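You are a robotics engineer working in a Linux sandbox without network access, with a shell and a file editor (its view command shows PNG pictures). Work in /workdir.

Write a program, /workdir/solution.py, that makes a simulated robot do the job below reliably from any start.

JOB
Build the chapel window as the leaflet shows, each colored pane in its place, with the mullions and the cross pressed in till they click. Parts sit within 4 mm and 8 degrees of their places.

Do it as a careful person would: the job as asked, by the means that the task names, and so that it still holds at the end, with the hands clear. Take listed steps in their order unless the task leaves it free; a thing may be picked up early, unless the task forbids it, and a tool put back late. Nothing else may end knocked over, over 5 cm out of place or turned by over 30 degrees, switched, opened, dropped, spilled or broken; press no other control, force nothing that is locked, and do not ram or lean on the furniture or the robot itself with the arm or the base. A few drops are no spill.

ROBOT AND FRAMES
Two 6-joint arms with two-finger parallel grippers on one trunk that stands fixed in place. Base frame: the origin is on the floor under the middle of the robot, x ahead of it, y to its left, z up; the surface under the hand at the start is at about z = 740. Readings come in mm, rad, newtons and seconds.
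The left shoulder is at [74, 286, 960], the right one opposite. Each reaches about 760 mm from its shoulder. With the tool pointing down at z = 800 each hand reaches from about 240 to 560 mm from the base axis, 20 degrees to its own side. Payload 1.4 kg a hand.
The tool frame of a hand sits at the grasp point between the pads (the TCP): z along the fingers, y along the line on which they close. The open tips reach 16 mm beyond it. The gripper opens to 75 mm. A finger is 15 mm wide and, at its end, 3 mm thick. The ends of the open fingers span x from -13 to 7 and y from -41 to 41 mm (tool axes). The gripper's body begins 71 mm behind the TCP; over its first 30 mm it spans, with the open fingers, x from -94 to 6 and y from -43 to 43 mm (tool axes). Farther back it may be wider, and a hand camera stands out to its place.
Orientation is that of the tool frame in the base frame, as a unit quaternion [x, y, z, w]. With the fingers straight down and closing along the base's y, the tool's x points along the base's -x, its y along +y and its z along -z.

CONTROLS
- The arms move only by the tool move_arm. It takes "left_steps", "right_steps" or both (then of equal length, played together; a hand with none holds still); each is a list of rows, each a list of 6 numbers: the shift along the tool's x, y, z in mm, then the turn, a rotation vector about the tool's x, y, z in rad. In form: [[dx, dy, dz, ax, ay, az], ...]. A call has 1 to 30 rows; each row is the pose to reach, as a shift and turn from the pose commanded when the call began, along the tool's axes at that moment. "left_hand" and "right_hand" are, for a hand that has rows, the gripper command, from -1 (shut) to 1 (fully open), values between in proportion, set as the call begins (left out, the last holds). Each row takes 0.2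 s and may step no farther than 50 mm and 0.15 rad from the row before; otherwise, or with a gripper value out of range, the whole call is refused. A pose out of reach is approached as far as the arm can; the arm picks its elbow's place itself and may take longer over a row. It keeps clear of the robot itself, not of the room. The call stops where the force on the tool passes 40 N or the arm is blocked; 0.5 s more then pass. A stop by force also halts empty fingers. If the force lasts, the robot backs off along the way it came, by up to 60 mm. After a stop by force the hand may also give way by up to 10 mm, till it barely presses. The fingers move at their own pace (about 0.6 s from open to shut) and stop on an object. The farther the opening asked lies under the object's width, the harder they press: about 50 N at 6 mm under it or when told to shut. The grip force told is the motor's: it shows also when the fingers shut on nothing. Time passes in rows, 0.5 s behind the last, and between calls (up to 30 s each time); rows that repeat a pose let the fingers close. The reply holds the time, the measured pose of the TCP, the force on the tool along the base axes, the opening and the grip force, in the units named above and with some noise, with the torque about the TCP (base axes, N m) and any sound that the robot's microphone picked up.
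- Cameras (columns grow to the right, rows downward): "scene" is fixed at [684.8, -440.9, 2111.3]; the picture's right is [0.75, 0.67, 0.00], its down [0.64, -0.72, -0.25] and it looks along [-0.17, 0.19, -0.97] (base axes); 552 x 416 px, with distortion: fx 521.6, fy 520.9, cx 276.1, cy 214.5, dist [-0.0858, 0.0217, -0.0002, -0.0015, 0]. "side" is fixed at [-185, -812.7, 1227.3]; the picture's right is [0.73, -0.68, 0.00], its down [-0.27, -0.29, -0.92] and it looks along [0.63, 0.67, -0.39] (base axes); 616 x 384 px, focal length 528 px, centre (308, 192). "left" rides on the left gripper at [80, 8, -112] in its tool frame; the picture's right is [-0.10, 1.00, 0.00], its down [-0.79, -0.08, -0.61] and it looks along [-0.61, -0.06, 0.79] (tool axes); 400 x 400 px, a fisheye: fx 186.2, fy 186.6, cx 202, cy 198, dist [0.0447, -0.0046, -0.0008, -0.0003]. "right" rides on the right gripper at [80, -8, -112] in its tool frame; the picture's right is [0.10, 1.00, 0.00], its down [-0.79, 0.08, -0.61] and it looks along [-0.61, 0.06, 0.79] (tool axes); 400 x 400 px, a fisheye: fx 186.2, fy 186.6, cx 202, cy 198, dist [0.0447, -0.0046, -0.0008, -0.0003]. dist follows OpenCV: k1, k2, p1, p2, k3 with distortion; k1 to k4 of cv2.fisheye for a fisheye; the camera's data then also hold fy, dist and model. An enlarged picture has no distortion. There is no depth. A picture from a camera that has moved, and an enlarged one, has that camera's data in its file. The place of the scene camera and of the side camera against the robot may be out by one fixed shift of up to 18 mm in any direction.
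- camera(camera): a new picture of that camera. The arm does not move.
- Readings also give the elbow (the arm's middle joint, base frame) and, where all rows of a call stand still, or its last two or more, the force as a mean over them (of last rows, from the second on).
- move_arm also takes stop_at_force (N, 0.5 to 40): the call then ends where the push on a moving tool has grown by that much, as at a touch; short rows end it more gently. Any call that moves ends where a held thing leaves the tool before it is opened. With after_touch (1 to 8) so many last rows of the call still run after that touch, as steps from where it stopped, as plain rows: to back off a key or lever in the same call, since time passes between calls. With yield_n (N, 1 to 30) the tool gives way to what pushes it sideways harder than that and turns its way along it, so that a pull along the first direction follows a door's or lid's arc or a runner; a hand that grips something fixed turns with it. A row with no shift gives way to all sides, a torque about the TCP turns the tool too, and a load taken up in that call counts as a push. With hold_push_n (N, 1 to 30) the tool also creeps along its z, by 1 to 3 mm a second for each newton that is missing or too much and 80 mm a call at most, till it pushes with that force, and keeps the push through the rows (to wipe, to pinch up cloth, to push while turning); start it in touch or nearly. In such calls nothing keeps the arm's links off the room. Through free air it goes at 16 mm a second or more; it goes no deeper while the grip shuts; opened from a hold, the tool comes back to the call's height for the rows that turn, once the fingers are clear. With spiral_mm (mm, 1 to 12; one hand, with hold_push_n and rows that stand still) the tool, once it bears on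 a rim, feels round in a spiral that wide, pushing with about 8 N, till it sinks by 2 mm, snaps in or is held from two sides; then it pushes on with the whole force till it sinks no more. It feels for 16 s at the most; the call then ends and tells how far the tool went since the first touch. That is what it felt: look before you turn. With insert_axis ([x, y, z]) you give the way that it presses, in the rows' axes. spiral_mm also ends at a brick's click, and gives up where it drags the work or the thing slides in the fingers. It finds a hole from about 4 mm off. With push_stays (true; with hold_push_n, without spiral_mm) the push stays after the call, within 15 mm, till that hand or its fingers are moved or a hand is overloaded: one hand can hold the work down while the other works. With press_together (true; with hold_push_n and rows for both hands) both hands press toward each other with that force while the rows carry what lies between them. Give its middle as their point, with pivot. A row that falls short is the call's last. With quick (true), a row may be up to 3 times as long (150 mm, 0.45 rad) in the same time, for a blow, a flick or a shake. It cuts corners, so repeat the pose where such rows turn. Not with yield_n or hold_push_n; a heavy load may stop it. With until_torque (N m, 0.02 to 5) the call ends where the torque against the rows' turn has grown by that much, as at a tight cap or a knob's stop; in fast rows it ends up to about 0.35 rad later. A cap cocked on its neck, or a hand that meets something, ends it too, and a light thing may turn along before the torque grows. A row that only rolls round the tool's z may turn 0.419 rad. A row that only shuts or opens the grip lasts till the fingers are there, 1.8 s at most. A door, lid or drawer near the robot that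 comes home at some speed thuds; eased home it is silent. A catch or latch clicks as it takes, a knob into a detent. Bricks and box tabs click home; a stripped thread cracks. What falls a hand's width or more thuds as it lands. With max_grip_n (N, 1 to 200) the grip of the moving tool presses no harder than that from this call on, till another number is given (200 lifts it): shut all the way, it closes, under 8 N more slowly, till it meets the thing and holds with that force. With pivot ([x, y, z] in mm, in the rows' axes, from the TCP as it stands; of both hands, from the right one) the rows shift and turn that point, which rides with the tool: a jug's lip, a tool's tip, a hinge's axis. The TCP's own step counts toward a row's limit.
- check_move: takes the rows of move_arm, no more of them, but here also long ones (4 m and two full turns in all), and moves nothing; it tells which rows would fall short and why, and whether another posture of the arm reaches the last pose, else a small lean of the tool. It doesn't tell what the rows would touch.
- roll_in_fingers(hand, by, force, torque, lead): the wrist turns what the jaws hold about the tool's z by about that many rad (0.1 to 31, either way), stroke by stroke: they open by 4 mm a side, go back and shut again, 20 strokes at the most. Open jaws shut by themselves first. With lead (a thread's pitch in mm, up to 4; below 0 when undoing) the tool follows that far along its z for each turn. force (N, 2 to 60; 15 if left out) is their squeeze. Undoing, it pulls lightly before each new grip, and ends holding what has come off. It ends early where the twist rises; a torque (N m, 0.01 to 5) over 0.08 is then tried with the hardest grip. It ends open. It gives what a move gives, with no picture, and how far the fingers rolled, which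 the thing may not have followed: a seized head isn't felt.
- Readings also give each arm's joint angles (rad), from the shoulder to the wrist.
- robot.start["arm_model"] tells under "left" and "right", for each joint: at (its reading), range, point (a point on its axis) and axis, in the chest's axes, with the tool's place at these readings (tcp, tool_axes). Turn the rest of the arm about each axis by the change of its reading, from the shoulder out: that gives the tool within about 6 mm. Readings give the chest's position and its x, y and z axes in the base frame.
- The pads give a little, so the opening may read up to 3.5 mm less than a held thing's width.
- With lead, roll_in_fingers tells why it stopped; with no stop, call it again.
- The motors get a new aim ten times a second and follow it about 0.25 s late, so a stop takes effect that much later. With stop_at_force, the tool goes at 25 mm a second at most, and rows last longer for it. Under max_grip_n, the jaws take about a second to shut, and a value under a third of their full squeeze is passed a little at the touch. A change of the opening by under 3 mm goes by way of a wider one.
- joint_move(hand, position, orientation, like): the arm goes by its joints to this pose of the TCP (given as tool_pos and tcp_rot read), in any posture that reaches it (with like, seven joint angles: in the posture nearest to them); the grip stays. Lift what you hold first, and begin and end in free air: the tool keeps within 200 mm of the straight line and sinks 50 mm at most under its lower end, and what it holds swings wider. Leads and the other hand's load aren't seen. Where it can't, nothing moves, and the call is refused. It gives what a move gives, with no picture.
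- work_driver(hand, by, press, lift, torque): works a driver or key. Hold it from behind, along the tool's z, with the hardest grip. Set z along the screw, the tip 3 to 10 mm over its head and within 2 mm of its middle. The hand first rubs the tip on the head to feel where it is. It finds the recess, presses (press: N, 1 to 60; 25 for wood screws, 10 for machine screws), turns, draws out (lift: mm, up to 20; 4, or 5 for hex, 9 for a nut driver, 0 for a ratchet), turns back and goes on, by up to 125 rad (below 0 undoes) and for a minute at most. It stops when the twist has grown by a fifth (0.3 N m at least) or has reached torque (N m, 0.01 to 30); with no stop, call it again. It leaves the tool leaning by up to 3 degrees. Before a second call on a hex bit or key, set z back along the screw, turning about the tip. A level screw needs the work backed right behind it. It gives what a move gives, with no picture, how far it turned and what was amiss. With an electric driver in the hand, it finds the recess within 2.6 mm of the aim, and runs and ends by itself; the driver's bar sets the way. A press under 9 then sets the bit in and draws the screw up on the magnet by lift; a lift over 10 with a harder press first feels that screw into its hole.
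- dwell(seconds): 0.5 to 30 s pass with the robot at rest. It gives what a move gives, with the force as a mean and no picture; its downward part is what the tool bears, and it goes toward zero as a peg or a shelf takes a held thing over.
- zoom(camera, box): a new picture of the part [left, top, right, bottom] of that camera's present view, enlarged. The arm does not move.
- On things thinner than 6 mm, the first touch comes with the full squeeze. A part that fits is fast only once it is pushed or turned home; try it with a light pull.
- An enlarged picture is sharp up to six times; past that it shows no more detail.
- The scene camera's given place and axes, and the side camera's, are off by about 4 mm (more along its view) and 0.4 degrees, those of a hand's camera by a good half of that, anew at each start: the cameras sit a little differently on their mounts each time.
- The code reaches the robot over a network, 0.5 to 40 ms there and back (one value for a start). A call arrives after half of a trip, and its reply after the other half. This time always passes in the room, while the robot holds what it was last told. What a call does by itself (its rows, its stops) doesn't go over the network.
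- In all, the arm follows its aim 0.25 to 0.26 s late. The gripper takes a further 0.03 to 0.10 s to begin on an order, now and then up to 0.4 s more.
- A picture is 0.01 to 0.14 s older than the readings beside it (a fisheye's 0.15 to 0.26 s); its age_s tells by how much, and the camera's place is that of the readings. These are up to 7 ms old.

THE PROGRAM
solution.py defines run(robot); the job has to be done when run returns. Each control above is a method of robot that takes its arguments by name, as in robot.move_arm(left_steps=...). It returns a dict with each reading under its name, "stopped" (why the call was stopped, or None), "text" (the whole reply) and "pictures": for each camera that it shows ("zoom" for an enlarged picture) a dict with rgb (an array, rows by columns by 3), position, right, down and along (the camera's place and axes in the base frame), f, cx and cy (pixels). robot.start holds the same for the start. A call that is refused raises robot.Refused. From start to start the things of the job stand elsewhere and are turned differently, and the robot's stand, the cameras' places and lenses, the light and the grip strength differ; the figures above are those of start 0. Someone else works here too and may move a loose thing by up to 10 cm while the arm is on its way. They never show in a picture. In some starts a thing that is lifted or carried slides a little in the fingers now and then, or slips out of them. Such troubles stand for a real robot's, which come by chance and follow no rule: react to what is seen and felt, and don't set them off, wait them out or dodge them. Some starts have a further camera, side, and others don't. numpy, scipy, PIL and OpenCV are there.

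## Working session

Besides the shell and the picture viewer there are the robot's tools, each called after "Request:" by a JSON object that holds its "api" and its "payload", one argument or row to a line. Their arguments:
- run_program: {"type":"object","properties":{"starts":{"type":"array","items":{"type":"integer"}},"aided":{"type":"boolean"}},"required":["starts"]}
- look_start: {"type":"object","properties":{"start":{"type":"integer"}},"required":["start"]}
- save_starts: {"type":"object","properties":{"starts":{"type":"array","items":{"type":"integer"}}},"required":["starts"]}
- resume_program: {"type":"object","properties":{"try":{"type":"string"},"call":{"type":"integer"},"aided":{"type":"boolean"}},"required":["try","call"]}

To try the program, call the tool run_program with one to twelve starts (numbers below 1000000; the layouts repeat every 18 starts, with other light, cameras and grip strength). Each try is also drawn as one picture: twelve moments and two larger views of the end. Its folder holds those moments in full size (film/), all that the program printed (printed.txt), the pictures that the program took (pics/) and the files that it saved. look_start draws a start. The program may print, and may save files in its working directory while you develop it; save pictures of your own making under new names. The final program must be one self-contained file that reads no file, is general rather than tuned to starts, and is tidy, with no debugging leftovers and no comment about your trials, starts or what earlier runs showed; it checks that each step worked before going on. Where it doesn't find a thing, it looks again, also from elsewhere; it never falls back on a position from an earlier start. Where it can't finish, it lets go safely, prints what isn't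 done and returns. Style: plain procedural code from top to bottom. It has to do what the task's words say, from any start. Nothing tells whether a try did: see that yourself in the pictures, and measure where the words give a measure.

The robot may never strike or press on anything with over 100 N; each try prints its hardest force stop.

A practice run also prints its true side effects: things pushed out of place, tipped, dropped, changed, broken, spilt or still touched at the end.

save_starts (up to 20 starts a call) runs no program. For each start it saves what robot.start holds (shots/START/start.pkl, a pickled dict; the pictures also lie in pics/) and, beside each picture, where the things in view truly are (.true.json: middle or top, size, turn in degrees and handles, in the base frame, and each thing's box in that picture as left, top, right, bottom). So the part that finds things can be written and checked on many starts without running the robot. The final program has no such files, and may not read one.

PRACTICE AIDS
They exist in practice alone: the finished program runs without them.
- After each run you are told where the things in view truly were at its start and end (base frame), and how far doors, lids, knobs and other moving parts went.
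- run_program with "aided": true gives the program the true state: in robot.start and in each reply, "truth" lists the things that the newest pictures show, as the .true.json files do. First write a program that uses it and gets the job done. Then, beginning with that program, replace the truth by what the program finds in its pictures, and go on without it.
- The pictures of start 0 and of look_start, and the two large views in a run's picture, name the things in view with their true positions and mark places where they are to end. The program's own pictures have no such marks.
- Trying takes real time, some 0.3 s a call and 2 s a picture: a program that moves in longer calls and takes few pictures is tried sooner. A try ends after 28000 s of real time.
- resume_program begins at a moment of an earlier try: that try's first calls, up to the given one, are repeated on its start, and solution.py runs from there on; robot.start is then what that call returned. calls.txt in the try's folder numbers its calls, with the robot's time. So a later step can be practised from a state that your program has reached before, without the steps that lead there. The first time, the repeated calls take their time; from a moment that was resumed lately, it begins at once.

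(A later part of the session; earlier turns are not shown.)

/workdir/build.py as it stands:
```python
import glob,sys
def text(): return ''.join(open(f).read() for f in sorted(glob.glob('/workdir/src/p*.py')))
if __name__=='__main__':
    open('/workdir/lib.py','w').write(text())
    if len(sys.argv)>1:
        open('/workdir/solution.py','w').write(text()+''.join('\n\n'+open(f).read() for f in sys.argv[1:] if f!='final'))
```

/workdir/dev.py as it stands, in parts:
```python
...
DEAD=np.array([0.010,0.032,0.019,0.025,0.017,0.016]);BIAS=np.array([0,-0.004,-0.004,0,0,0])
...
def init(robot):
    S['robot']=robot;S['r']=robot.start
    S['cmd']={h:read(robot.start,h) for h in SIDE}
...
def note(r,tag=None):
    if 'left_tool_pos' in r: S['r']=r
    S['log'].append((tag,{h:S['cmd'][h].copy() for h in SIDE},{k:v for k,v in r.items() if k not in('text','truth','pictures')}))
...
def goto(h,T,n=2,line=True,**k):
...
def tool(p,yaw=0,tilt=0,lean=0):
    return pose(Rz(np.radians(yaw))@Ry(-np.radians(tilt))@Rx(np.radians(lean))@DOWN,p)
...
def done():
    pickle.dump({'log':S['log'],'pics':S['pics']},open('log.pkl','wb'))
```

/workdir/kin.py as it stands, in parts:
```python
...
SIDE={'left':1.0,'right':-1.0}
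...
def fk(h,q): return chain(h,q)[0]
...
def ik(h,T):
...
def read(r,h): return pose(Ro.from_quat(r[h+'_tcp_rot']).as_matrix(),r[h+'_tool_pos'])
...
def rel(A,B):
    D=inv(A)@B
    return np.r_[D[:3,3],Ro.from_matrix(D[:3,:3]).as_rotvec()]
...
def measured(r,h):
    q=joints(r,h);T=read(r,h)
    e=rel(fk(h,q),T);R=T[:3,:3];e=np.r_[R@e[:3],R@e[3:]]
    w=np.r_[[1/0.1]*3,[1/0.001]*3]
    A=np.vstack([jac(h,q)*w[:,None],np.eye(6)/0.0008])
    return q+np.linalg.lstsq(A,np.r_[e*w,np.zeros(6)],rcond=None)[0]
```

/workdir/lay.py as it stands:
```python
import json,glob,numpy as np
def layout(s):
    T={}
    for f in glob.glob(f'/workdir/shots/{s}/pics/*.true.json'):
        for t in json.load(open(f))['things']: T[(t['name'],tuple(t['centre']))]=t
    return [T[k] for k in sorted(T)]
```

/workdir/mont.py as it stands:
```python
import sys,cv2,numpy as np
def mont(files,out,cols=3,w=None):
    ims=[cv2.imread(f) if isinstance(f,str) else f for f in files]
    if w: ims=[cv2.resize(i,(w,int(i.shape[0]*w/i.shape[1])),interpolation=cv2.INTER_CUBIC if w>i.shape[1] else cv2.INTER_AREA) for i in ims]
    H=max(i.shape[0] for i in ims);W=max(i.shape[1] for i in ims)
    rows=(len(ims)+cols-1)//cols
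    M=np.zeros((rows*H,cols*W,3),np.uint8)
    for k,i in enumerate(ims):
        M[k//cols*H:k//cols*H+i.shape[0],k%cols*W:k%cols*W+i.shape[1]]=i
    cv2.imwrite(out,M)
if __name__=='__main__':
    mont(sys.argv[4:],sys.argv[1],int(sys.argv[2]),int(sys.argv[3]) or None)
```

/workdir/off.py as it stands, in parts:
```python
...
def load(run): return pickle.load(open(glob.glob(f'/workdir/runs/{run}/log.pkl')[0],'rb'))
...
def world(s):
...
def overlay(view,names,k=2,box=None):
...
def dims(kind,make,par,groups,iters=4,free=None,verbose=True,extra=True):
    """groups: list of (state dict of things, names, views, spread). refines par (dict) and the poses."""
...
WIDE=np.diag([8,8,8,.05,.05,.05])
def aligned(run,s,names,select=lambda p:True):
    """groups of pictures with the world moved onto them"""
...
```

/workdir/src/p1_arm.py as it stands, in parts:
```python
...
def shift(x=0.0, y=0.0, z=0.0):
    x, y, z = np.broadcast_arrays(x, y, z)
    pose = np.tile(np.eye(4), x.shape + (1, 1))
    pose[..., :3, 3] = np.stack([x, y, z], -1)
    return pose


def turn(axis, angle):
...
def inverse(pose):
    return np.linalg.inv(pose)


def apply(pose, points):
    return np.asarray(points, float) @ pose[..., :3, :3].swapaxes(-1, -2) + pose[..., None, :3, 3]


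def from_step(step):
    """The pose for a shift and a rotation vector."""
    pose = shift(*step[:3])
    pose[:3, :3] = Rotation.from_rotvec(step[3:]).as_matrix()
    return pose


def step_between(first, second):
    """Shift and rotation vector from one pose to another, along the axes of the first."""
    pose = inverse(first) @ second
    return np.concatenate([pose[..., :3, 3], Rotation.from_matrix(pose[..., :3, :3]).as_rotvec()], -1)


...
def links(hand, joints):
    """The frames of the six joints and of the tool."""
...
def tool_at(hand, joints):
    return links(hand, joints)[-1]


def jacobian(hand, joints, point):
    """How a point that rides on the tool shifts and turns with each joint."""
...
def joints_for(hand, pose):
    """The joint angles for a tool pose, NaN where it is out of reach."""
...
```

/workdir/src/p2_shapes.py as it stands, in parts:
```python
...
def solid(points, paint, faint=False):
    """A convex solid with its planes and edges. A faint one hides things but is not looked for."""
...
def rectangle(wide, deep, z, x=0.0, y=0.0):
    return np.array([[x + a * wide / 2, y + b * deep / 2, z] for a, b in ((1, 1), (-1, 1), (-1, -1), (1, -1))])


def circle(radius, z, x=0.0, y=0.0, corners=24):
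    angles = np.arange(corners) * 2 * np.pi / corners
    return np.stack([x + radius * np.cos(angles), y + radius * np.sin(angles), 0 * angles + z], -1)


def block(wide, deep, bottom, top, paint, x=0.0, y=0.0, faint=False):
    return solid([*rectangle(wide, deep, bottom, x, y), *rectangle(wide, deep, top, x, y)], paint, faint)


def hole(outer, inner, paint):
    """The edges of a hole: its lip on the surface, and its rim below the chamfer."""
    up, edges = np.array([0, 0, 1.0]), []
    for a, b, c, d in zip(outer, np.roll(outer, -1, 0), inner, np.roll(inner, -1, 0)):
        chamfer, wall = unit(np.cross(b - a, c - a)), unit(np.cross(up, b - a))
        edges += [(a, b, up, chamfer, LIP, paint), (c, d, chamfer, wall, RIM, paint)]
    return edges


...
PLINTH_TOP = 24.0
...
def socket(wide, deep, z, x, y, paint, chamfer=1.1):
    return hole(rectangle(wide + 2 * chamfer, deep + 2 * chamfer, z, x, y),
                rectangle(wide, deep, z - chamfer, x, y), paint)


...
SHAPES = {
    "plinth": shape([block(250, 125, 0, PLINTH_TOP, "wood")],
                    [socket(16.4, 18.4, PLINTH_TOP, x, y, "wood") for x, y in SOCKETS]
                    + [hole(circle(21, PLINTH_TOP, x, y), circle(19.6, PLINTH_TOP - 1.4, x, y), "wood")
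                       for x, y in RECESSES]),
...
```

View /workdir/v/a.png

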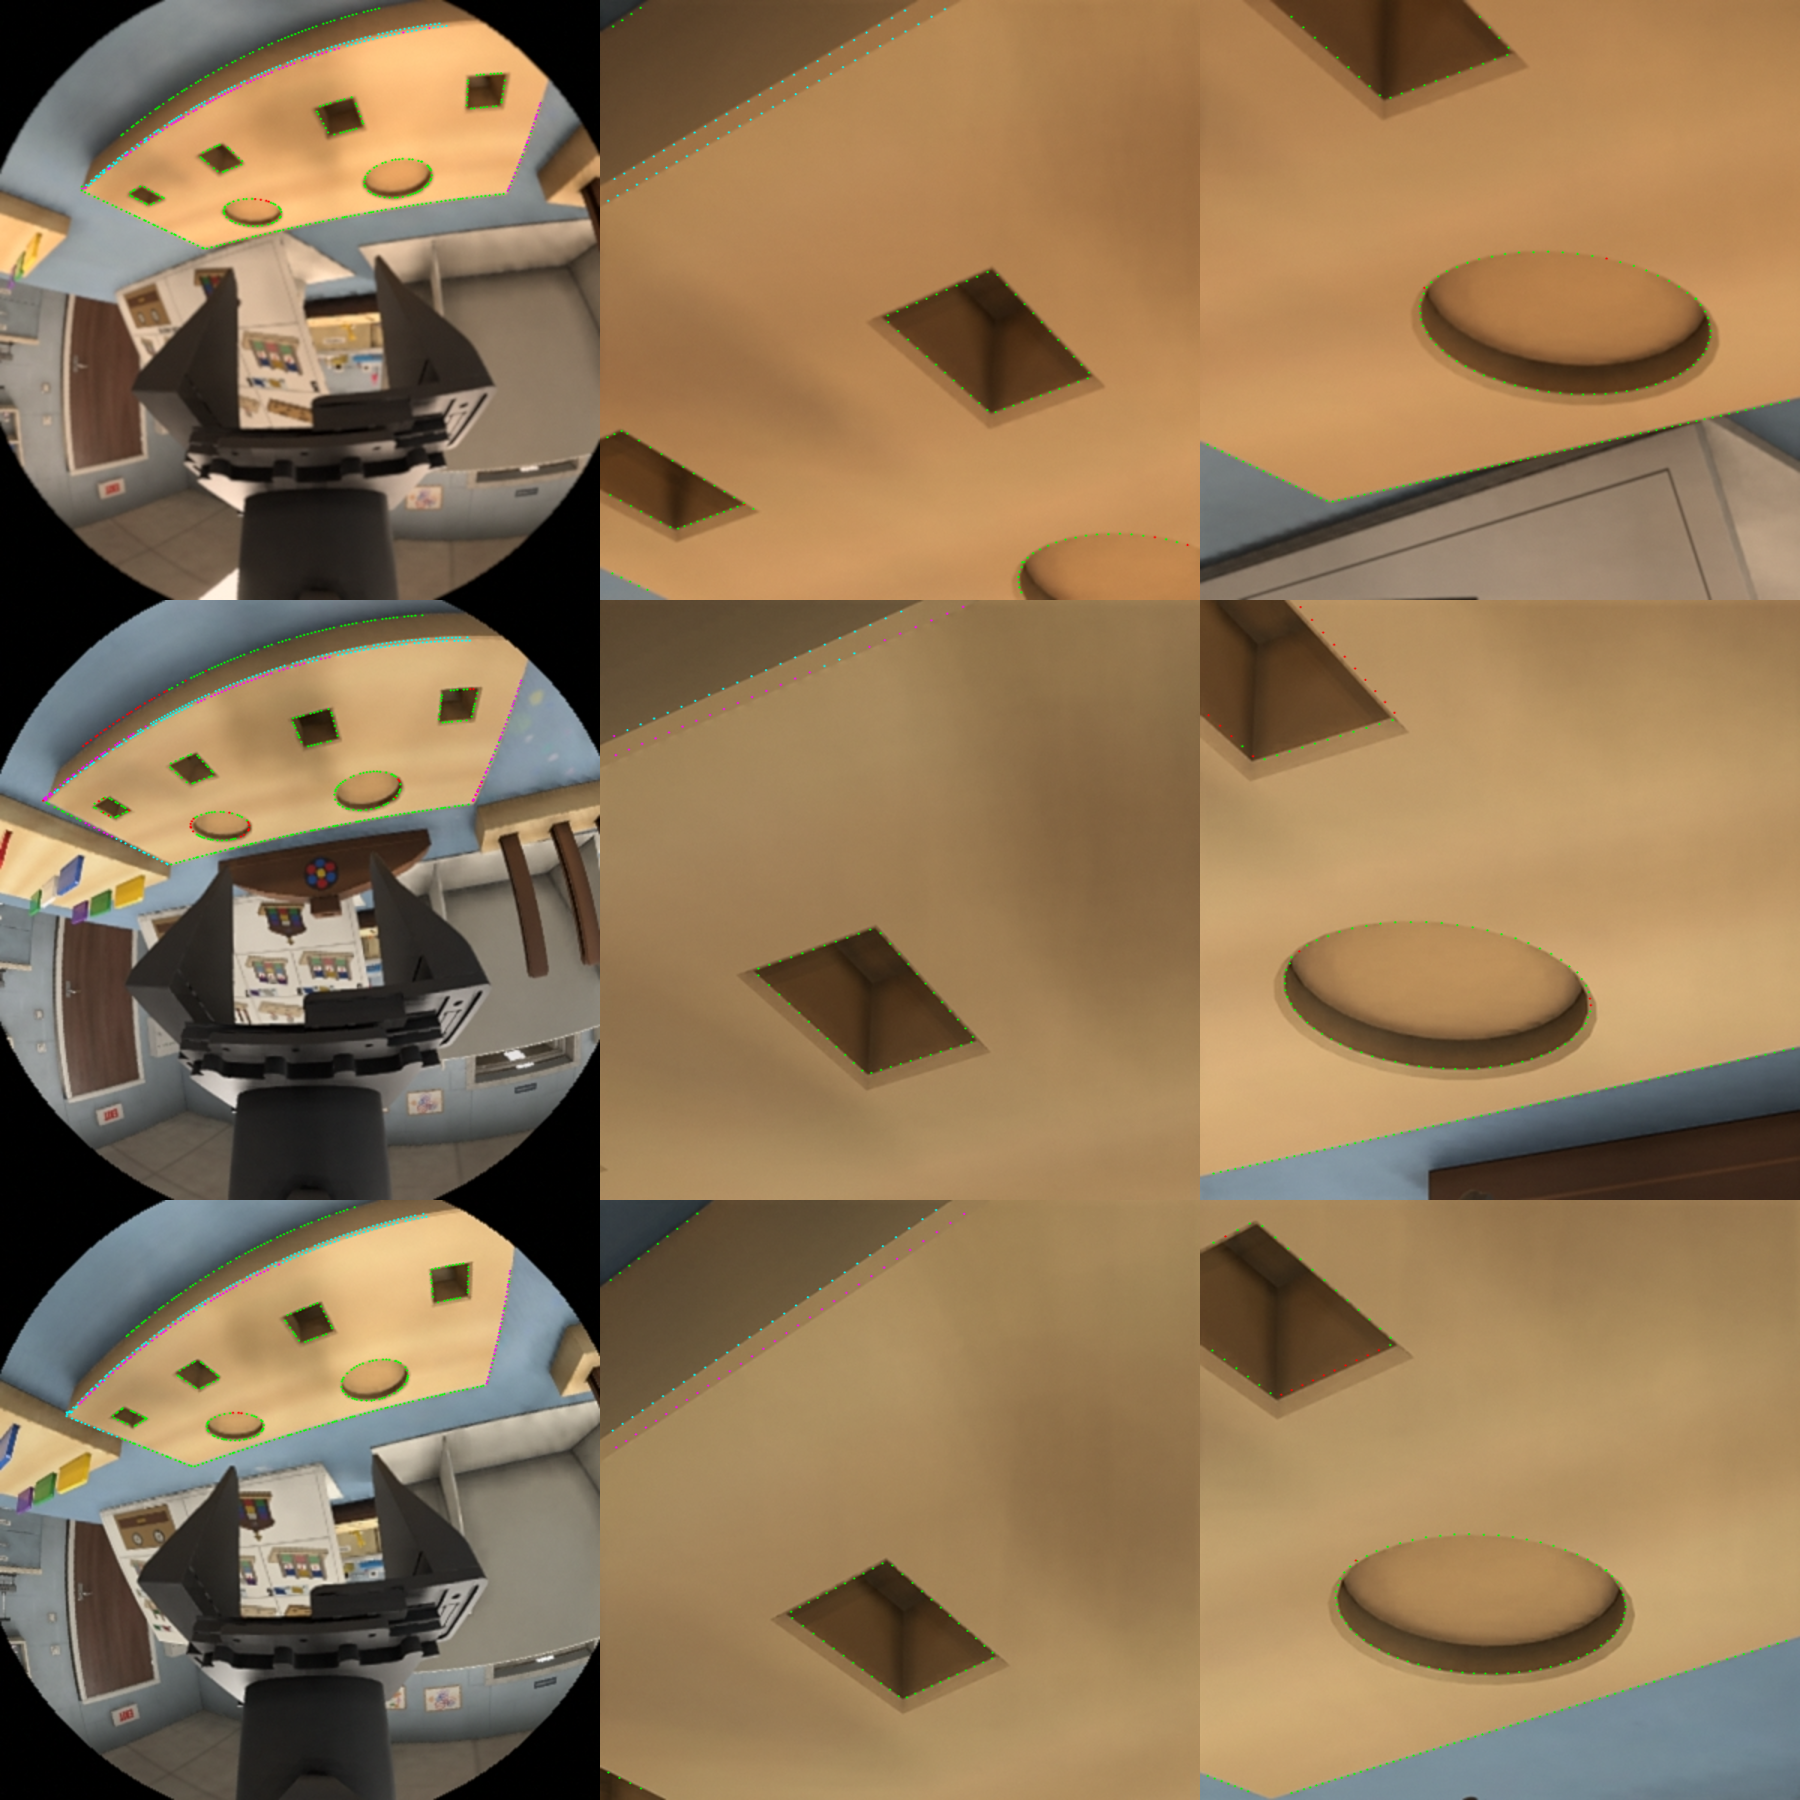

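```bash
cd /workdir && python3 - <<'EOF'
s=open('src/p2_shapes.py').read()
s=s.replace('''def hole(outer''','''def slab(wide, deep, height, paint, chamfer=1.0):
    """A block with its upper and lower edges broken."""
    rings = [(chamfer, 0), (0, chamfer), (0, height - chamfer), (chamfer, height)]
    return solid([p for inset, z in rings for p in rectangle(wide - 2 * inset, deep - 2 * inset, z)], paint)


def hole(outer''')
s=s.replace('block(250, 125, 0, PLINTH_TOP, "wood")','slab(250, 125, PLINTH_TOP, "wood")').replace('socket(16.4, 18.4,','socket(16.7, 18.7,').replace('circle(21, PLINTH_TOP, x, y), circle(19.6, PLINTH_TOP - 1.4, x, y)','circle(21.5, PLINTH_TOP, x, y), circle(20.45, PLINTH_TOP - 1.2, x, y)')
open('src/p2_shapes.py','w').write(s)
EOF
cat > t6.py <<'EOF'
exec(open('off.py').read())
out={}
for s in map(int,sys.argv[1:]):
    world(s);P0=things['plinth']['pose'];R=[]
    for st,n,V,_ in aligned(f'011_start{s}',s,['plinth']):
        things.clear();things.update(st);p=V[0]['p'];T=kin.read(p['r'],p['cam'])
        D,f,S=fit(['plinth'],V[:1],T[:3,3],WIDE,False)
        R.append(dict(h=p['cam'],name=p['name'],q=kin.measured(p['r'],p['cam']),cmd=kin.ik(p['cam'],p['cmd'][p['cam']]),T=T,pl=D@things['plinth']['pose'],S=S,f=f,P0=P0))
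    pickle.dump(R,open(f'v/cal{s}.pkl','wb'))
EOF
python3 t6.py 0 2 & python3 t6.py 4 9; wait; cat > t7.py <<'EOF'
exec(open('off.py').read())
for s in (0,2,4,9):
    R=pickle.load(open(f'v/cal{s}.pkl','rb'))
    for h in SIDE:
        B=[r for r in R if r['h']==h and r['name'].startswith('back')]
        d=np.array([joints_for(h,r['P0']@inverse(r['pl'])@r['T'])-r['q'] for r in B])
        print(s,h,'mean',d.mean(0)*1000);
        if s in(0,): print(np.c_[(d-d.mean(0))*1000,np.array([r['q'] for r in B])*1000-1000*np.mean([r['q'] for r in B],0)].round(1))
        else: print('  diff',np.array([(d[2*j]-d[2*j+1])[j] for j in range(6)])*1000)
EOF
python3 t7.py
```

```text
0 left mean [ -9.58   -7.657  29.699 -28.841 -37.506  19.23 ]
[[  4.8   4.   -9.5   7.2   1.5   2.6   9.3 -20.5  17.5 -19.9  -9.8   3.4]
 [ -1.3  -2.5   3.7  -3.5  -2.6  -1.4 -11.6 -19.9   9.3 -13.6  -7.6   1. ]
 [ -1.   -3.7   5.6  -4.5  -0.4  -0.8   0.1  16.6  -2.5  -6.4  -5.4   1.3]
 [ -1.3   1.4   0.    0.1  -2.7  -0.7   0.1   1.5  -1.4  -6.5  -5.9   1.6]
 [ -1.8  -1.2   1.1  -1.8  -2.8  -1.7   0.3   3.5 -25.8   1.3  -4.7   1.5]
 [  0.8   1.8  -2.8   2.3   1.6   1.   -0.1   3.1   0.3   3.4  -4.8   1.2]
 [  0.8   0.3   0.1  -2.2   0.3   0.2  -0.2   2.3   2.    0.4  -5.7   1.2]
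 [  0.4   4.6 -10.   10.2  -0.1   1.2  -0.4   2.5   0.3   8.   -4.9   1.4]
 [ -1.4  -2.7   5.9  -4.2  -4.4   0.    0.6   2.5   0.2   8.4   6.1   1.4]
 [  0.7  -0.    0.9  -0.9   6.5   1.4   0.4   2.7   0.7   7.7  12.9   1.5]
 [ -0.   -1.4   3.6  -2.4   1.9  -4.2   0.7   2.7   0.5   7.9  15.   -2.7]
 [ -0.6  -0.5   1.3  -0.4   1.3   2.3   0.7   2.9  -1.1   9.4  14.8 -12.8]]
0 right mean [-32.906  69.282 -95.514 111.279 -21.422 -39.621]
[[  0.9  -3.9   5.3  -3.8  -2.2  -2.9  10.7 -19.2 -10.4  17.1 -11.4  -7. ]
 [  1.6   0.4  -2.6   2.5  -2.   -1.3  -6.7 -19.6  -1.5  10.3  -4.6  -7. ]
 [ -2.3  -0.3  -3.3   3.3  -1.6  -1.2   0.3  11.6  10.1   2.8  -5.1   0.8]
 [  0.    3.2  -0.3   0.8  -1.4   0.8  -1.7   2.2   5.2   6.   -4.7  -1.1]
 [ -0.6   0.4  -0.8   0.9   0.7  -0.4   0.8   3.9   3.8   3.9  -4.1   0.2]
 [  0.7   0.8  -1.1   0.8   1.7   2.3  -0.6   2.6  -1.6   2.7  -4.8  -0.9]
 [  0.8  -3.5   7.3  -9.8  -0.5   0.5  -1.7   2.7  -1.4  -4.5  -5.1  -0.7]
 [  0.9  -0.4   1.1   1.6   0.2   1.2  -1.5   2.9  -1.4  -6.3  -4.2  -1. ]
 [  0.8   2.4  -5.    3.9  -3.9   0.8  -0.8   3.4  -1.7  -8.3   2.    0.8]
 [ -0.9  -1.3   2.6  -2.2   5.5  -0.6   0.7   3.2  -1.4  -8.1  13.3   0.9]
 [ -1.2   1.7  -2.3   1.3   2.1  -4.    0.7   3.2  -1.5  -8.   14.6   7.6]
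 [ -0.7   0.5  -0.7   0.8   1.2   4.6  -0.1   3.    1.7  -7.6  14.2   7.4]]
2 left mean [-16.606  47.038 -57.207  63.633  27.103  25.266]
  diff [ -3.828  -4.197   8.042 -11.879  -4.939  -7.958]
2 right mean [-4.645 -0.46  -3.674 19.719  3.039 -3.84 ]
  diff [-3.588 -4.367  4.012 -5.823 -7.864 -5.173]
4 left mean [ -6.142  17.171 -26.048  47.966   8.044 -26.221]
  diff [ 1.335 -2.706  4.911 -6.244 -3.87  -5.28 ]
4 right mean [ -6.694  -8.688  -6.944  14.382  -1.397 -45.764]
  diff [  0.711  -0.85   14.761   1.099 -10.841  -9.539]
9 left mean [ -8.105  35.889 -44.889  42.296  17.236   5.061]
  diff [ -3.691   0.97   -5.869  -9.869 -10.952  -7.552]
9 right mean [ 21.197  -6.212  12.954 -28.185  42.171 -64.048]
  diff [ -3.675  -3.322 -10.156  -6.34  -11.798  -6.034]
```

```bash
cd /workdir && cat > t8.py <<'EOF'
exec(open('off.py').read())
from scipy.optimize import least_squares
MASS=[(1,(0,0,132),1.2),(2,(120,0,50),1.0),(3,(0,0,-50),.4),(4,(0,0,-30),.4),(5,(-10,0,-70),.6)]
def torque(h,q):
    F=links(h,q);t=np.zeros(6)
    for k,p,m in MASS:
        J=jacobian(h,q,apply(F[k],[p])[0]);t[:k+1]-=J[2,:k+1]*m*9.81e-3
    return t
for s in (0,2,4,9):
    R=[r for r in pickle.load(open(f'v/cal{s}.pkl','rb')) if r['f']>.8]
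    for r in R: r['tau']=torque(r['h'],r['q']);r['dir']=np.clip((r['cmd']-r['q'])/np.array([0.010,0.032,0.019,0.025,0.017,0.016]),-1,1)
    for h in SIDE:
      Q=[r for r in R if r['h']==h and r['name']=='cal']
      for use in ('o','om','oms','omsb','omsbg'):
        def res(x,raw=False):
            out=[]
            for r in Q:
                q=r['q']+x[:6]+x[12:18]*r['tau']*('s' in use)+x[18:24]*r['dir']*('b' in use)+x[27:33]*(r['q']-Q[0]['q'])*('g' in use)
                P=r['P0']@shift(x[24],x[25])@turn(Z,x[26]);Tt=P@inverse(r['pl'])@r['T']
                M=tool_at(h,q)@(shift(80,0,-112)@from_step(x[6:12])@shift(-80,0,112) if 'm' in use else np.eye(4))
                out.append(step_between(M,Tt))
            out=np.array(out)
            if raw: return out
            return np.r_[(out/[.7,.7,.7,.003,.003,.003]).ravel(),x/np.r_[[.04]*6,[2]*3,[.004]*3,[.01]*6,[.005]*6,.4,.4,.006,[.02]*6]]
        x=least_squares(res,np.zeros(33)).x;e=res(x,True)
        print(s,h,use,len(Q),'rms',e.std(0)*[1,1,1,1000,1000,1000])
      print('   off',x[:6]*1000,'mount',x[6:12]*[1,1,1,1000,1000,1000],'\n   sag',x[12:18]*1000,'back',x[18:24]*1000,'gain',x[27:33]*1000)
      e=np.array([step_between(r['T'],r['P0']@inverse(r['pl'])@r['T']) for r in Q]);print('   raw mean',e.mean(0)*[1,1,1,57,57,57],'sd',e.std(0)*[1,1,1,57,57,57])
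EOF
python3 t8.py
```

```text
0 left o 17 rms [1.197 1.129 0.864 3.6   4.291 3.403]
0 left om 17 rms [1.208 1.051 0.944 3.011 4.194 3.351]
0 left oms 17 rms [1.146 0.886 0.64  2.436 3.94  3.322]
0 left omsb 17 rms [0.837 0.685 0.594 2.082 2.753 1.987]
0 left omsbg 17 rms [0.709 0.532 0.592 1.925 2.86  1.997]
   off [-10.365 -24.365  -0.616 -31.639 -38.343  16.265] mount [-1.15  -1.176  0.665 -0.736  2.826  0.421] 
   sag [-0.     1.095  6.136 -2.043  1.159  0.74 ] back [-3.906 -1.353 -1.134 -0.968 -2.479 -1.655] gain [ -5.934  -3.371 -15.529  -0.119  -5.404   0.234]
   raw mean [ 1.519 -2.122  2.961  1.46   1.182 -1.577] sd [1.231 1.392 1.021 0.463 1.039 0.216]
0 right o 17 rms [2.057 1.688 1.923 3.845 4.465 3.617]
0 right om 17 rms [1.707 1.778 1.827 4.051 3.876 3.325]
0 right oms 17 rms [1.238 1.64  1.028 4.145 4.588 3.405]
0 right omsb 17 rms [0.979 1.516 0.801 3.601 4.047 2.263]
0 right omsbg 17 rms [0.715 0.685 0.803 3.172 4.114 4.07 ]
   off [-12.73   65.666 -69.108  82.539  -7.612 -22.291] mount [-2.169 -1.493 -1.801 -3.351  2.128  0.518] 
   sag [ 0.    -0.962  2.01  13.592 -2.562 -1.263] back [-4.955 -2.203 -0.49  -0.891 -1.98   1.588] gain [-26.69   -5.362  11.372  12.794  -4.567  -3.518]
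   raw mean [  1.248 -11.277   4.732   0.828   3.836  -0.896] sd [5.066 3.81  3.611 2.326 1.093 0.926]
2 left o 17 rms [1.79  2.327 1.566 5.086 5.601 5.205]
2 left om 17 rms [1.554 2.011 1.365 5.47  5.009 5.254]
2 left oms 17 rms [1.366 2.09  1.032 5.634 4.449 4.934]
2 left omsb 17 rms [1.013 1.889 0.925 5.207 4.222 1.625]
2 left omsbg 17 rms [0.767 1.149 0.916 5.166 4.016 5.098]
   off [  6.963  37.616 -26.467  38.587  27.134  40.215] mount [-4.565 -0.478 -0.341 -4.547 -1.88  -0.165] 
   sag [-0.    -1.244  2.387 17.541  5.441 -2.583] back [-5.301 -1.639 -0.519 -0.713 -4.001 -2.525] gain [-15.849  -3.928  -0.597  11.79    3.643  -4.813]
   raw mean [-3.108  9.046  6.135 -2.708  1.582 -1.9  ] sd [5.319 3.957 1.928 1.121 1.476 0.611]
2 right o 17 rms [1.275 1.058 0.559 3.423 6.326 5.61 ]
2 right om 17 rms [0.948 1.16  0.541 3.316 6.27  5.602]
2 right oms 17 rms [0.834 1.169 0.65  3.673 5.073 5.489]
2 right omsb 17 rms [0.618 0.961 0.565 3.141 4.797 3.699]
2 right omsbg 17 rms [0.584 0.904 0.556 3.099 4.797 4.115]
   off [-0.471  2.35   7.26   3.139  3.4    1.492] mount [ 0.107  0.098 -2.524  1.566 -1.914 -0.034] 
   sag [-0.    -0.839  0.018  6.21   4.622 -0.257] back [-3.779 -1.827 -0.574 -0.55  -2.646 -2.416] gain [-1.635  7.757 -1.959 -6.037 -0.896 -0.184]
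   raw mean [ 1.578 -2.218 -1.262  0.334  0.525 -0.089] sd [1.88  1.753 0.608 0.427 0.41  0.297]
4 left o 17 rms [1.25  1.639 1.109 4.079 5.012 4.21 ]
4 left om 17 rms [1.004 1.378 1.178 4.616 3.95  4.272]
4 left oms 17 rms [0.914 1.329 0.938 4.086 2.629 4.271]
4 left omsb 17 rms [0.545 0.961 0.819 3.596 2.646 2.343]
4 left omsbg 17 rms [0.549 0.789 0.825 3.59  2.762 2.624]
   off [ -3.336  15.468 -26.415  22.164   1.883 -25.081] mount [-0.527 -2.092 -3.086 -3.341 -3.035  1.289] 
   sag [-0.    -0.416  4.71  14.579  6.619  1.051] back [-4.291 -1.713 -0.565 -0.105 -2.866 -1.111] gain [-4.791 -2.534 -1.769  1.441 -4.039 -5.661]
   raw mean [ 0.878  6.12   0.605 -1.672  1.054  1.551] sd [2.361 3.127 1.235 0.791 0.55  0.406]
4 right o 12 rms [1.731 1.356 0.709 2.896 3.814 3.146]
4 right om 12 rms [0.824 1.188 0.566 3.083 3.688 2.931]
4 right oms 12 rms [0.505 1.067 0.57  2.779 3.16  3.075]
4 right omsb 12 rms [0.516 0.513 0.432 1.361 3.072 1.422]
4 right omsbg 12 rms [0.505 0.435 0.376 1.061 3.117 0.887]
   off [  3.447  10.11  -12.932  -8.36    4.607 -37.819] mount [ 0.143 -2.637 -5.429  0.761  0.137  0.93 ] 
   sag [ 0.    -0.995  1.39  10.275  0.856  0.219] back [-4.824 -1.671 -0.252 -0.704 -2.044 -0.847] gain [-8.952  7.876 -2.321 -2.629 -6.195  0.24 ]
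   raw mean [-2.097 -4.946 -5.104  0.085 -0.274 -2.31 ] sd [1.099 1.792 0.561 0.213 0.258 0.208]
9 left o 17 rms [1.146 2.024 0.801 4.392 7.073 5.404]
9 left om 17 rms [0.966 1.416 0.958 5.124 4.739 5.466]
9 left oms 17 rms [0.864 1.403 0.785 5.439 3.633 5.369]
9 left omsb 17 rms [0.648 0.997 0.596 4.829 2.78  2.545]
9 left omsbg 17 rms [0.551 0.833 0.494 4.542 2.418 3.494]
   off [ -2.838   6.471 -38.051   6.934   7.325   9.567] mount [-3.902 -2.328 -0.414 -8.665  0.29   1.059] 
   sag [-0.     0.019  9.22   3.064  0.444 -0.869] back [-5.347 -1.696 -0.3   -0.388 -5.469 -2.841] gain [-5.303 -0.939 -8.837  3.504 13.573 -3.141]
   raw mean [-1.884  4.437  5.178 -1.501  0.913 -0.38 ] sd [3.148 2.39  1.391 0.613 0.569 0.428]
9 right o 14 rms [1.43  1.325 0.787 4.105 4.946 4.052]
9 right om 14 rms [1.142 1.096 0.817 4.348 5.087 4.117]
9 right oms 14 rms [1.091 1.096 0.611 4.121 3.315 4.032]
9 right omsb 14 rms [0.756 0.748 0.596 3.669 2.8   2.161]
9 right omsbg 14 rms [0.475 0.592 0.651 3.264 2.482 1.397]
   off [ 21.625  -9.458  40.472 -41.05   40.448 -74.135] mount [ 0.1   -1.629  1.592 -3.69   0.34   0.067] 
   sag [ 0.    -0.604 -5.087  9.233  0.525  0.259] back [-4.469 -0.765 -0.692 -0.279 -2.82  -3.643] gain [ 11.633  -5.627 -21.637 -18.229   4.482   1.501]
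   raw mean [-1.818  0.582  1.124  1.095 -1.864 -4.592] sd [3.979 1.851 2.01  1.122 0.812 0.367]
```

```bash
cd /workdir
cat > solution.py <<'EOF'
import sys
sys.path.insert(0,'/workdir')
from dev import *
def raw(h,cs):
    P=[fk(h,c) for c in cs]
    r=S['robot'].move_arm(**{h+'_steps':[rel(S['cmd'][h],N).tolist() for N in P]});S['cmd'][h]=P[-1];note(r)
    if r['stopped']: print(r['stopped'])
def run(robot):
    init(robot)
    rng=np.random.default_rng(1);out=[]
    try:
        h='left';goto('right',tool([300,-400,1000],0,10),line=False,n=0)
        T=tool([470,80,960],-10,35);goto(h,T,line=False);q0=ik(h,T)
        PH=np.array([1,1,-1,-1,1,1])
        for m in ('A','A1','B1.5','B2','C1.3','C1.6'):
            for k in range(12):
                g=q0+rng.uniform(-1,1,6)*0.012
                for it in range(3 if m[0]=='A' else 2):
                    q=Q(h);e=g-q;s=np.sign(e)*(abs(e)>0.0007);c0=ik(h,S['cmd'][h])
                    if m[0]=='A':
                        n=4 if m=='A' else 1
                        a=q+BIAS+0.8*s*DEAD;b=g+BIAS+s*DEAD
                        cs=[(c0+a)/2,a]+[a+(b-a)*f for f in np.linspace(0,1,n+1)[1:]]+[b]
                    elif m[0]=='B':
                        A=np.linspace(float(m[1:]),0.8,12)
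                        cs=[g+BIAS]
                        for i,a in enumerate(A): cs+=[g+BIAS+PH*DEAD*a*(-1)**i*np.array([1,.7,1,.7,1,1])]
                        cs+=[g+BIAS]
                    else:
                        A=np.linspace(float(m[1:]),0.8,8)
                        cs=[g+BIAS]
                        for i,a in enumerate(A): cs+=[g+BIAS+PH*DEAD*a*(-1)**i]*2+[g+BIAS]
                        cs+=[g+BIAS]
                    try: raw(h,cs)
                    except robot.Refused as x: print(m,'refused',x);break
                    out.append((m,k,it,g,q,Q(h),cs[-1]))
        pickle.dump(out,open('out.pkl','wb'))
    finally: done()
EOF
```

```text
(no output)
```

Request:
{"api": "run_program", "payload": {
  "starts": [0,4],
  "aided": true
}}

```text
start 0: the program ran to its end; ended at 559 s after 172 calls; force stops 0; side effects: none; picture: runs/012_start0/film.png
truly, at the start (base frame, mm): window plinth middle [483.0, -50.0, 752.0], turned -91.0 degrees; flameless tea light middle [377.0, -8.0, 758.0], turned 123.0 degrees; flameless tea light middle [332.0, 138.0, 758.0], turned -82.0 degrees; green pane middle [354.0, -466.0, 766.0], turned -89.0 degrees; red pane middle [280.0, -317.0, 766.0], turned -89.0 degrees; green pane middle [422.0, -389.0, 766.0], turned -89.0 degrees; blue pane middle [284.0, -467.0, 766.0], turned -89.0 degrees; yellow pane middle [420.0, -314.0, 766.0], turned -89.0 degrees; blue pane middle [350.0, -316.0, 766.0], turned -89.0 degrees; purple pane middle [424.0, -464.0, 766.0], turned -89.0 degrees; white pane middle [352.0, -391.0, 766.0], turned -89.0 degrees; purple pane middle [282.0, -392.0, 766.0], turned -89.0 degrees; window gable middle [287.0, -115.0, 775.0], turned 79.0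 degrees; grooved mullion middle [592.0, 304.0, 820.0], turned -107.0 degrees; grooved mullion middle [575.0, 250.0, 820.0], turned -107.0 degrees; grooved mullion middle [558.0, 197.0, 820.0], turned -107.0 degrees
truly, at the end (base frame, mm): window plinth middle [483.0, -50.0, 752.0], turned -91.0 degrees; flameless tea light middle [377.0, -8.0, 758.0], turned 123.0 degrees; flameless tea light middle [332.0, 138.0, 758.0], turned -82.0 degrees; green pane middle [354.0, -466.0, 766.0], turned -89.0 degrees; red pane middle [280.0, -317.0, 766.0], turned -89.0 degrees; green pane middle [422.0, -389.0, 766.0], turned -89.0 degrees; blue pane middle [284.0, -467.0, 766.0], turned -89.0 degrees; yellow pane middle [420.0, -314.0, 766.0], turned -89.0 degrees; blue pane middle [350.0, -316.0, 766.0], turned -89.0 degrees; purple pane middle [424.0, -464.0, 766.0], turned -89.0 degrees; white pane middle [352.0, -391.0, 766.0], turned -89.0 degrees; purple pane middle [282.0, -392.0, 766.0], turned -89.0 degrees; window gable middle [287.0, -115.0, 775.0], turned 79.0 degrees; grooved mullion middle [592.0, 304.0, 820.0], turned -107.0 degrees; grooved mullion middle [575.0, 250.0, 820.0], turned -107.0 degrees; grooved mullion middle [558.0, 197.0, 820.0], turned -107.0 degrees

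start 4: the program ran to its end; ended at 560 s after 172 calls; force stops 0; side effects: none; picture: runs/012_start4/film.png
truly, at the start (base frame, mm): window plinth middle [478.0, -26.0, 752.0], turned -91.0 degrees; flameless tea light middle [441.0, 302.0, 758.0], turned 136.0 degrees; flameless tea light middle [455.0, 159.0, 758.0], turned 121.0 degrees; green pane middle [363.0, -372.0, 766.0], turned -97.0 degrees; red pane middle [312.0, -215.0, 766.0], turned -97.0 degrees; green pane middle [442.0, -306.0, 766.0], turned -97.0 degrees; blue pane middle [294.0, -364.0, 766.0], turned -97.0 degrees; yellow pane middle [451.0, -231.0, 766.0], turned -97.0 degrees; blue pane middle [381.0, -223.0, 766.0], turned -97.0 degrees; purple pane middle [433.0, -380.0, 766.0], turned -97.0 degrees; white pane middle [372.0, -298.0, 766.0], turned -97.0 degrees; purple pane middle [303.0, -289.0, 766.0], turned -97.0 degrees; window gable middle [266.0, -7.0, 775.0], turned 87.0 degrees; grooved mullion middle [538.0, 365.0, 820.0], turned -86.0 degrees; grooved mullion middle [542.0, 309.0, 820.0], turned -86.0 degrees; grooved mullion middle [546.0, 253.0, 820.0], turned -86.0 degrees
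truly, at the end (base frame, mm): window plinth middle [478.0, -26.0, 752.0], turned -91.0 degrees; flameless tea light middle [441.0, 302.0, 758.0], turned 136.0 degrees; flameless tea light middle [455.0, 159.0, 758.0], turned 121.0 degrees; green pane middle [363.0, -372.0, 766.0], turned -97.0 degrees; red pane middle [312.0, -215.0, 766.0], turned -97.0 degrees; green pane middle [442.0, -306.0, 766.0], turned -97.0 degrees; blue pane middle [294.0, -364.0, 766.0], turned -97.0 degrees; yellow pane middle [451.0, -231.0, 766.0], turned -97.0 degrees; blue pane middle [381.0, -223.0, 766.0], turned -97.0 degrees; purple pane middle [433.0, -380.0, 766.0], turned -97.0 degrees; white pane middle [372.0, -298.0, 766.0], turned -97.0 degrees; purple pane middle [303.0, -289.0, 766.0], turned -97.0 degrees; window gable middle [266.0, -7.0, 775.0], turned 87.0 degrees; grooved mullion middle [538.0, 365.0, 820.0], turned -86.0 degrees; grooved mullion middle [542.0, 309.0, 820.0], turned -86.0 degrees; grooved mullion middle [546.0, 253.0, 820.0], turned -86.0 degrees
```

```bash
cd /workdir && cat > t9.py <<'EOF'
import pickle,numpy as np
np.set_printoptions(precision=1,suppress=True,linewidth=200)
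for s in (0,4):
    O=pickle.load(open(f'runs/012_start{s}/out.pkl','rb'))
    for m in dict.fromkeys(o[0] for o in O):
        for it in range(3):
            E=np.array([(o[5]-o[3])*1000 for o in O if o[0]==m and o[2]==it]);Sg=np.array([np.sign(o[3]-o[4]) for o in O if o[0]==m and o[2]==it])
            if len(E): print(s,m,it,'mean',E.mean(0),'sd',E.std(0),'over',(E*Sg).mean(0))
O=pickle.load(open(f'runs/012_start0/out.pkl','rb'))
for o in O[:15]: print(o[2],'want',(o[3]-o[4])*1000,'got',(o[5]-o[4])*1000,'c-q',(o[6]-o[5])*1000)
EOF
python3 t9.py
```

```text
0 A 0 mean [ 0.5 -0.3  1.7 -1.1 -1.5 -0.5] sd [3.4 5.5 3.5 4.6 3.3 4.4] over [ 2.7  4.9 -0.4  2.7 -1.5  3.4]
0 A 1 mean [-0.  -2.1  0.2 -0.3 -0.8 -0.3] sd [3.  5.4 3.8 6.1 2.6 4.5] over [ 2.2  5.1  0.3  3.9 -1.4  3.8]
0 A 2 mean [ 0.1 -0.5  0.2  1.  -1.  -0.3] sd [3.4 4.7 1.7 2.7 2.3 3.1] over [ 3.1  4.4 -0.4  2.  -1.   2.8]
0 A1 0 mean [ 0.1 -1.4  1.  -2.5 -1.1  0.7] sd [4.6 6.3 3.8 3.5 2.4 4.9] over [ 4.1  6.   1.7  2.4 -1.9  4.5]
0 A1 1 mean [ 0.  -0.7 -1.3 -0.3 -0.  -1.5] sd [3.6 6.6 4.9 3.7 2.5 5.2] over [ 3.3  5.1  1.6  1.6 -0.9  4.9]
0 A1 2 mean [-0.8  0.4  1.8 -1.2 -1.  -0.1] sd [3.8 4.7 4.4 3.3 2.4 4. ] over [ 3.5  3.4  1.1  0.7 -2.   3.2]
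0 B1.5 0 mean [ 0.5 -2.9  0.8 -4.7 -1.3  0.5] sd [1.4 5.4 5.5 5.4 5.3 2.6] over [-0.8 -4.9 -4.2 -5.7 -4.3 -1.8]
0 B1.5 1 mean [ 0.4 -2.7  0.1 -4.5 -1.1  0.5] sd [1.4 5.  4.3 5.3 4.7 1.5] over [-0.9 -4.6 -3.4 -5.5 -4.  -1.1]
0 B2 0 mean [ 0.   0.4  3.4 -8.   1.3 -0.6] sd [1.3 5.7 4.9 4.3 4.1 2.2] over [-0.1 -5.  -3.4 -7.7 -3.7 -1.2]
0 B2 1 mean [ 0.6 -0.   4.5 -7.8  1.1 -0.3] sd [1.4 4.9 3.7 3.8 3.3 1.6] over [-0.6 -4.1 -3.9 -7.8 -3.1 -0.6]
0 C1.3 0 mean [-0.8 -3.2  5.  -2.5 -0.8 -1. ] sd [0.6 1.8 3.  2.2 1.4 1.3] over [ 0.1  0.4 -1.   0.3 -1.2  0.2]
0 C1.3 1 mean [-1.1 -2.1  3.6 -2.2 -0.9 -0.7] sd [1.4 1.5 3.  2.  1.1 2. ] over [-1.3 -1.7 -2.4 -1.2 -1.2 -0.7]
0 C1.6 0 mean [-1.  -2.4  4.2 -2.4 -1.4 -1.4] sd [1.1 2.7 4.1 3.2 2.2 0.7] over [-0.7 -1.2 -1.9  0.3 -1.5 -0.7]
0 C1.6 1 mean [-0.9 -3.3  3.9 -1.3 -1.3 -1.6] sd [0.6 3.7 1.8 3.  0.9 1. ] over [-0.1 -3.8 -3.6 -0.2 -1.2 -1.3]
4 A 0 mean [-0.5  3.2 -3.5  1.1  0.  -0.7] sd [2.5 3.9 3.7 2.2 2.7 2.5] over [ 1.9  3.4 -2.2 -0.1 -0.2  1.8]
4 A 1 mean [ 1.5  2.5 -3.1  1.4  0.7  0.6] sd [3.5 4.4 2.6 3.3 3.1 2.5] over [ 3.2  2.1 -0.6  1.5  2.5  1.6]
4 A 2 mean [-1.1  1.3 -1.4  2.5 -0.4  0.5] sd [3.1 4.5 2.2 4.2 2.6 2. ] over [ 2.9  2.6 -1.1  1.1  1.6  1.1]
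4 A1 0 mean [-0.2  1.3 -1.  -0.2 -0.3  0.8] sd [2.6 6.6 5.1 3.6 3.2 2.5] over [ 2.1  5.7 -0.7 -0.5  1.1  2.1]
4 A1 1 mean [ 0.1  4.2 -3.1  2.7 -0.4  0.5] sd [3.4 5.3 2.7 2.  2.7 3.1] over [ 3.   4.4 -1.1  1.9  2.1  2.1]
4 A1 2 mean [-0.2  0.5 -2.6  0.7  0.7 -0.2] sd [2.7 3.3 2.1 2.1 3.1 2.6] over [ 2.   1.6 -1.8 -0.   2.4  1.7]
4 B1.5 0 mean [ 0.5 -0.4 -4.6 -1.4 -0.7  1.3] sd [3.7 6.1 3.5 5.2 4.8 3. ] over [-3.5 -5.6 -5.4 -4.8 -4.2 -2.5]
4 B1.5 1 mean [ 0.5 -0.2 -4.3 -1.5 -0.   1.4] sd [3.2 5.3 3.2 5.1 3.8 2.7] over [-2.8 -5.  -5.  -4.6 -3.4 -2.4]
4 B2 0 mean [ 0.5  5.4 -1.7 -3.8  2.2  1.7] sd [1.8 5.2 4.4 5.  3.7 2.8] over [-1.5 -5.9 -3.4 -5.2 -3.3 -2.7]
4 B2 1 mean [ 0.2  5.3 -2.5 -3.8  2.4  2.3] sd [1.4 4.5 2.4 4.7 2.5 2. ] over [-1.2 -5.6 -2.8 -5.  -2.5 -2.2]
4 C1.3 0 mean [-0.9  1.6  1.5 -0.8 -0.2 -0.5] sd [0.8 1.4 2.1 2.1 1.5 0.8] over [ 0.6 -0.7  0.2  0.2 -0.1 -0. ]
4 C1.3 1 mean [-0.6  2.6 -0.6 -0.   0.7  0. ] sd [0.5 1.7 1.5 2.2 0.9 1.2] over [-0.5 -2.2  0.4 -1.2 -0.2  0.3]
4 C1.6 0 mean [-0.9  2.2 -0.4  0.5  0.7 -1. ] sd [0.8 2.7 2.  1.5 0.9 1.5] over [-0.2  1.6  0.5 -0.2 -0.1 -0.1]
4 C1.6 1 mean [-0.7  1.5  0.6  0.1  0.5 -1. ] sd [0.7 2.1 2.  1.9 0.8 1.1] over [-0.6 -1.6  0.6 -0.5 -0.1 -0.6]
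0 want [  1.7  10.9 -12.8  14.6  -1.4   0.2] got [ 6.7 14.1 -6.1 13.6 -5.2 -1.7] c-q [  5.   24.9 -29.7  26.  -13.2   1.9]
1 want [-5.  -3.1 -6.7  1.   3.8  1.9] got [-6.8 -9.7 -6.   9.2  5.6  8.2] c-q [ -8.2 -29.5 -23.7  16.8  15.2   9.6]
2 want [ 1.8  6.5 -0.7 -8.2 -1.8 -6.4] got [  6.1   8.9  -1.5 -11.5  -5.  -11.9] c-q [  5.7  25.7  -3.2 -21.7 -13.8 -10.5]
0 want [  3.2 -15.3  10.6 -18.8  13.8   8.3] got [  5.2 -18.4   6.2 -15.7   9.   10.4] c-q [  8.  -32.9  19.3 -28.1  21.8  13.9]
1 want [-2.   3.1  4.3 -3.1  4.8 -2.1] got [-5.5  7.   3.8 -6.4  0.7 -7. ] c-q [ -6.5  24.1  15.6 -21.7  21.  -11.1]
2 want [ 3.5 -3.9  0.6  3.3  4.   4.9] got [ 7.2 -9.6  1.4  4.3  2.3  9.4] c-q [  6.3 -30.3  -4.8  24.   18.8  11.5]
0 want [-15.7  14.8  -6.7   9.3 -13.1  -7.8] got [-17.   16.6  -3.1   7.7  -8.1 -16.5] c-q [ -8.7  26.2 -26.6  26.6 -22.   -7.3]
1 want [ 1.3 -1.8 -3.6  1.6 -5.   8.7] got [ 5.5 -7.5 -0.6  5.5 -2.  15.9] c-q [  5.8 -30.3 -26.   21.  -20.    8.8]
2 want [-4.2  5.7 -3.  -4.  -3.  -7.2] got [-7.9  8.6 -2.6 -3.2 -0.8 -9.7] c-q [ -6.3  25.1 -23.4 -25.7 -19.2 -13.6]
0 want [  0.6 -15.5  10.4  -4.9   6.3  16.3] got [  0.8 -23.2  17.  -14.3   5.8  20.3] c-q [ -0.1 -28.3   8.4 -15.6  17.5  12. ]
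1 want [-0.1  7.7 -6.6  9.4  0.5 -4. ] got [ 1.6 10.6 -2.9  6.3 -2.6 -5.7] c-q [ -1.8  25.1 -26.7  28.1   3.1 -14.2]
2 want [-1.8 -2.9 -3.7  3.1  3.1  1.8] got [-5.  -8.6 -0.1  4.4  2.4  2.5] c-q [ -6.8 -30.3 -26.6  23.7  17.6  15.3]
0 want [21.4 16.8 -8.6 -1.4 -7.1 -1. ] got [27.2 20.2 -6.9 -9.  -4.9 -3.5] c-q [  4.2  24.6 -24.6 -17.4 -19.2 -13.5]
1 want [-5.8 -3.4 -1.6  7.6 -2.2  2.5] got [ -6.6 -10.8   1.5   5.3  -1.9   4.6] c-q [ -9.2 -28.6 -26.1  27.3 -17.3  13.9]
2 want [ 0.8  7.4 -3.1  2.3 -0.3 -2.1] got [ 5.3 12.8 -3.2  5.   1.3 -4.4] c-q [  5.4  22.6 -22.9  22.3  -1.7 -13.7]
```

```bash
cd /workdir && cat > t9.py <<'EOF'
import pickle,numpy as np,kin
np.set_printoptions(precision=2,suppress=True,linewidth=200)
for s in (0,4):
    L=pickle.load(open(f'runs/012_start{s}/log.pkl','rb'))['log'][10:];h='left'
    E=[];Tq=[]
    for _,c,r in L:
        q=kin.measured(r,h);J=kin.jac(h,q);J[:3]/=1000
        E.append(kin.ik(h,c[h])-q);Tq.append(J.T@np.r_[r[h+'_ft_force'],r[h+'_ft_torque']])
    E=np.array(E);Tq=np.array(Tq);A=np.c_[E,np.ones(len(E))]
    x=np.linalg.lstsq(A,Tq,rcond=None)[0];print(x.T);print('res',(Tq-A@x).std(0),'sd',Tq.std(0))
O=pickle.load(open(f'runs/012_start0/out.pkl','rb'))
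for s in (0,4):
  O=[o for o in pickle.load(open(f'runs/012_start{s}/out.pkl','rb')) if o[0]=='A']
  for j in range(6):
    for sg in (1,-1):
        v=[(o[6]-o[5])[j]*1000 for o in O if (o[5]-o[4])[j]*sg>0.003 and (o[3]-o[4])[j]*sg>0.001];print('%5.1f±%.1f'%(np.mean(v),np.std(v)),end=' ')
    print('|',end='')
  print()
EOF
python3 t9.py
```

```text
[[-38.93  -3.05   6.69  -0.15   2.32  -1.26   0.04]
 [ 17.02 -10.56 -49.92   0.28  -1.81  -3.93  -0.06]
 [ 25.33  22.7  -81.63  -2.81  -4.67  -6.68  -0.19]
 [ 14.18  26.04 -49.45  -5.3   -3.22  -3.46  -0.14]
 [ 13.91   1.97  -1.    -0.26  -4.38   1.71  -0.01]
 [ -4.49  -2.04   2.91   0.87   0.14  -4.34   0.02]]
res [0.22 0.33 0.55 0.36 0.08 0.04] sd [0.29 0.66 1.23 0.87 0.11 0.07]
[[-32.29  -4.42   7.44   0.57   2.31  -1.81   0.02]
 [  0.43 -10.45 -48.04  -1.36  -6.43   6.8    0.  ]
 [  2.1   23.98 -79.54  -4.21  -5.06   6.11   0.07]
 [  1.72  27.06 -48.64  -5.71  -1.46   2.6    0.06]
 [ 11.75   2.5   -1.49  -0.33  -4.1    1.6   -0.  ]
 [ -2.99  -2.15   3.05   0.99  -0.07  -5.03  -0.  ]]
res [0.23 0.29 0.48 0.31 0.08 0.03] sd [0.31 0.65 1.21 0.86 0.12 0.08]
  6.4±1.2  -6.7±1.2 | 24.1±1.5 -30.3±2.8 | 13.6±3.1 -22.8±4.2 | 22.4±4.0 -21.3±3.7 | 18.3±3.2 -16.5±3.2 | 12.5±2.0 -11.5±2.0 |
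  6.9±1.8  -7.3±1.4 | 21.0±2.2 -35.6±2.1 | 17.5±3.0 -20.1±3.0 | 20.7±3.8 -24.5±2.5 | 15.2±2.5 -15.1±2.4 | 13.2±1.5 -13.7±1.5 |
```

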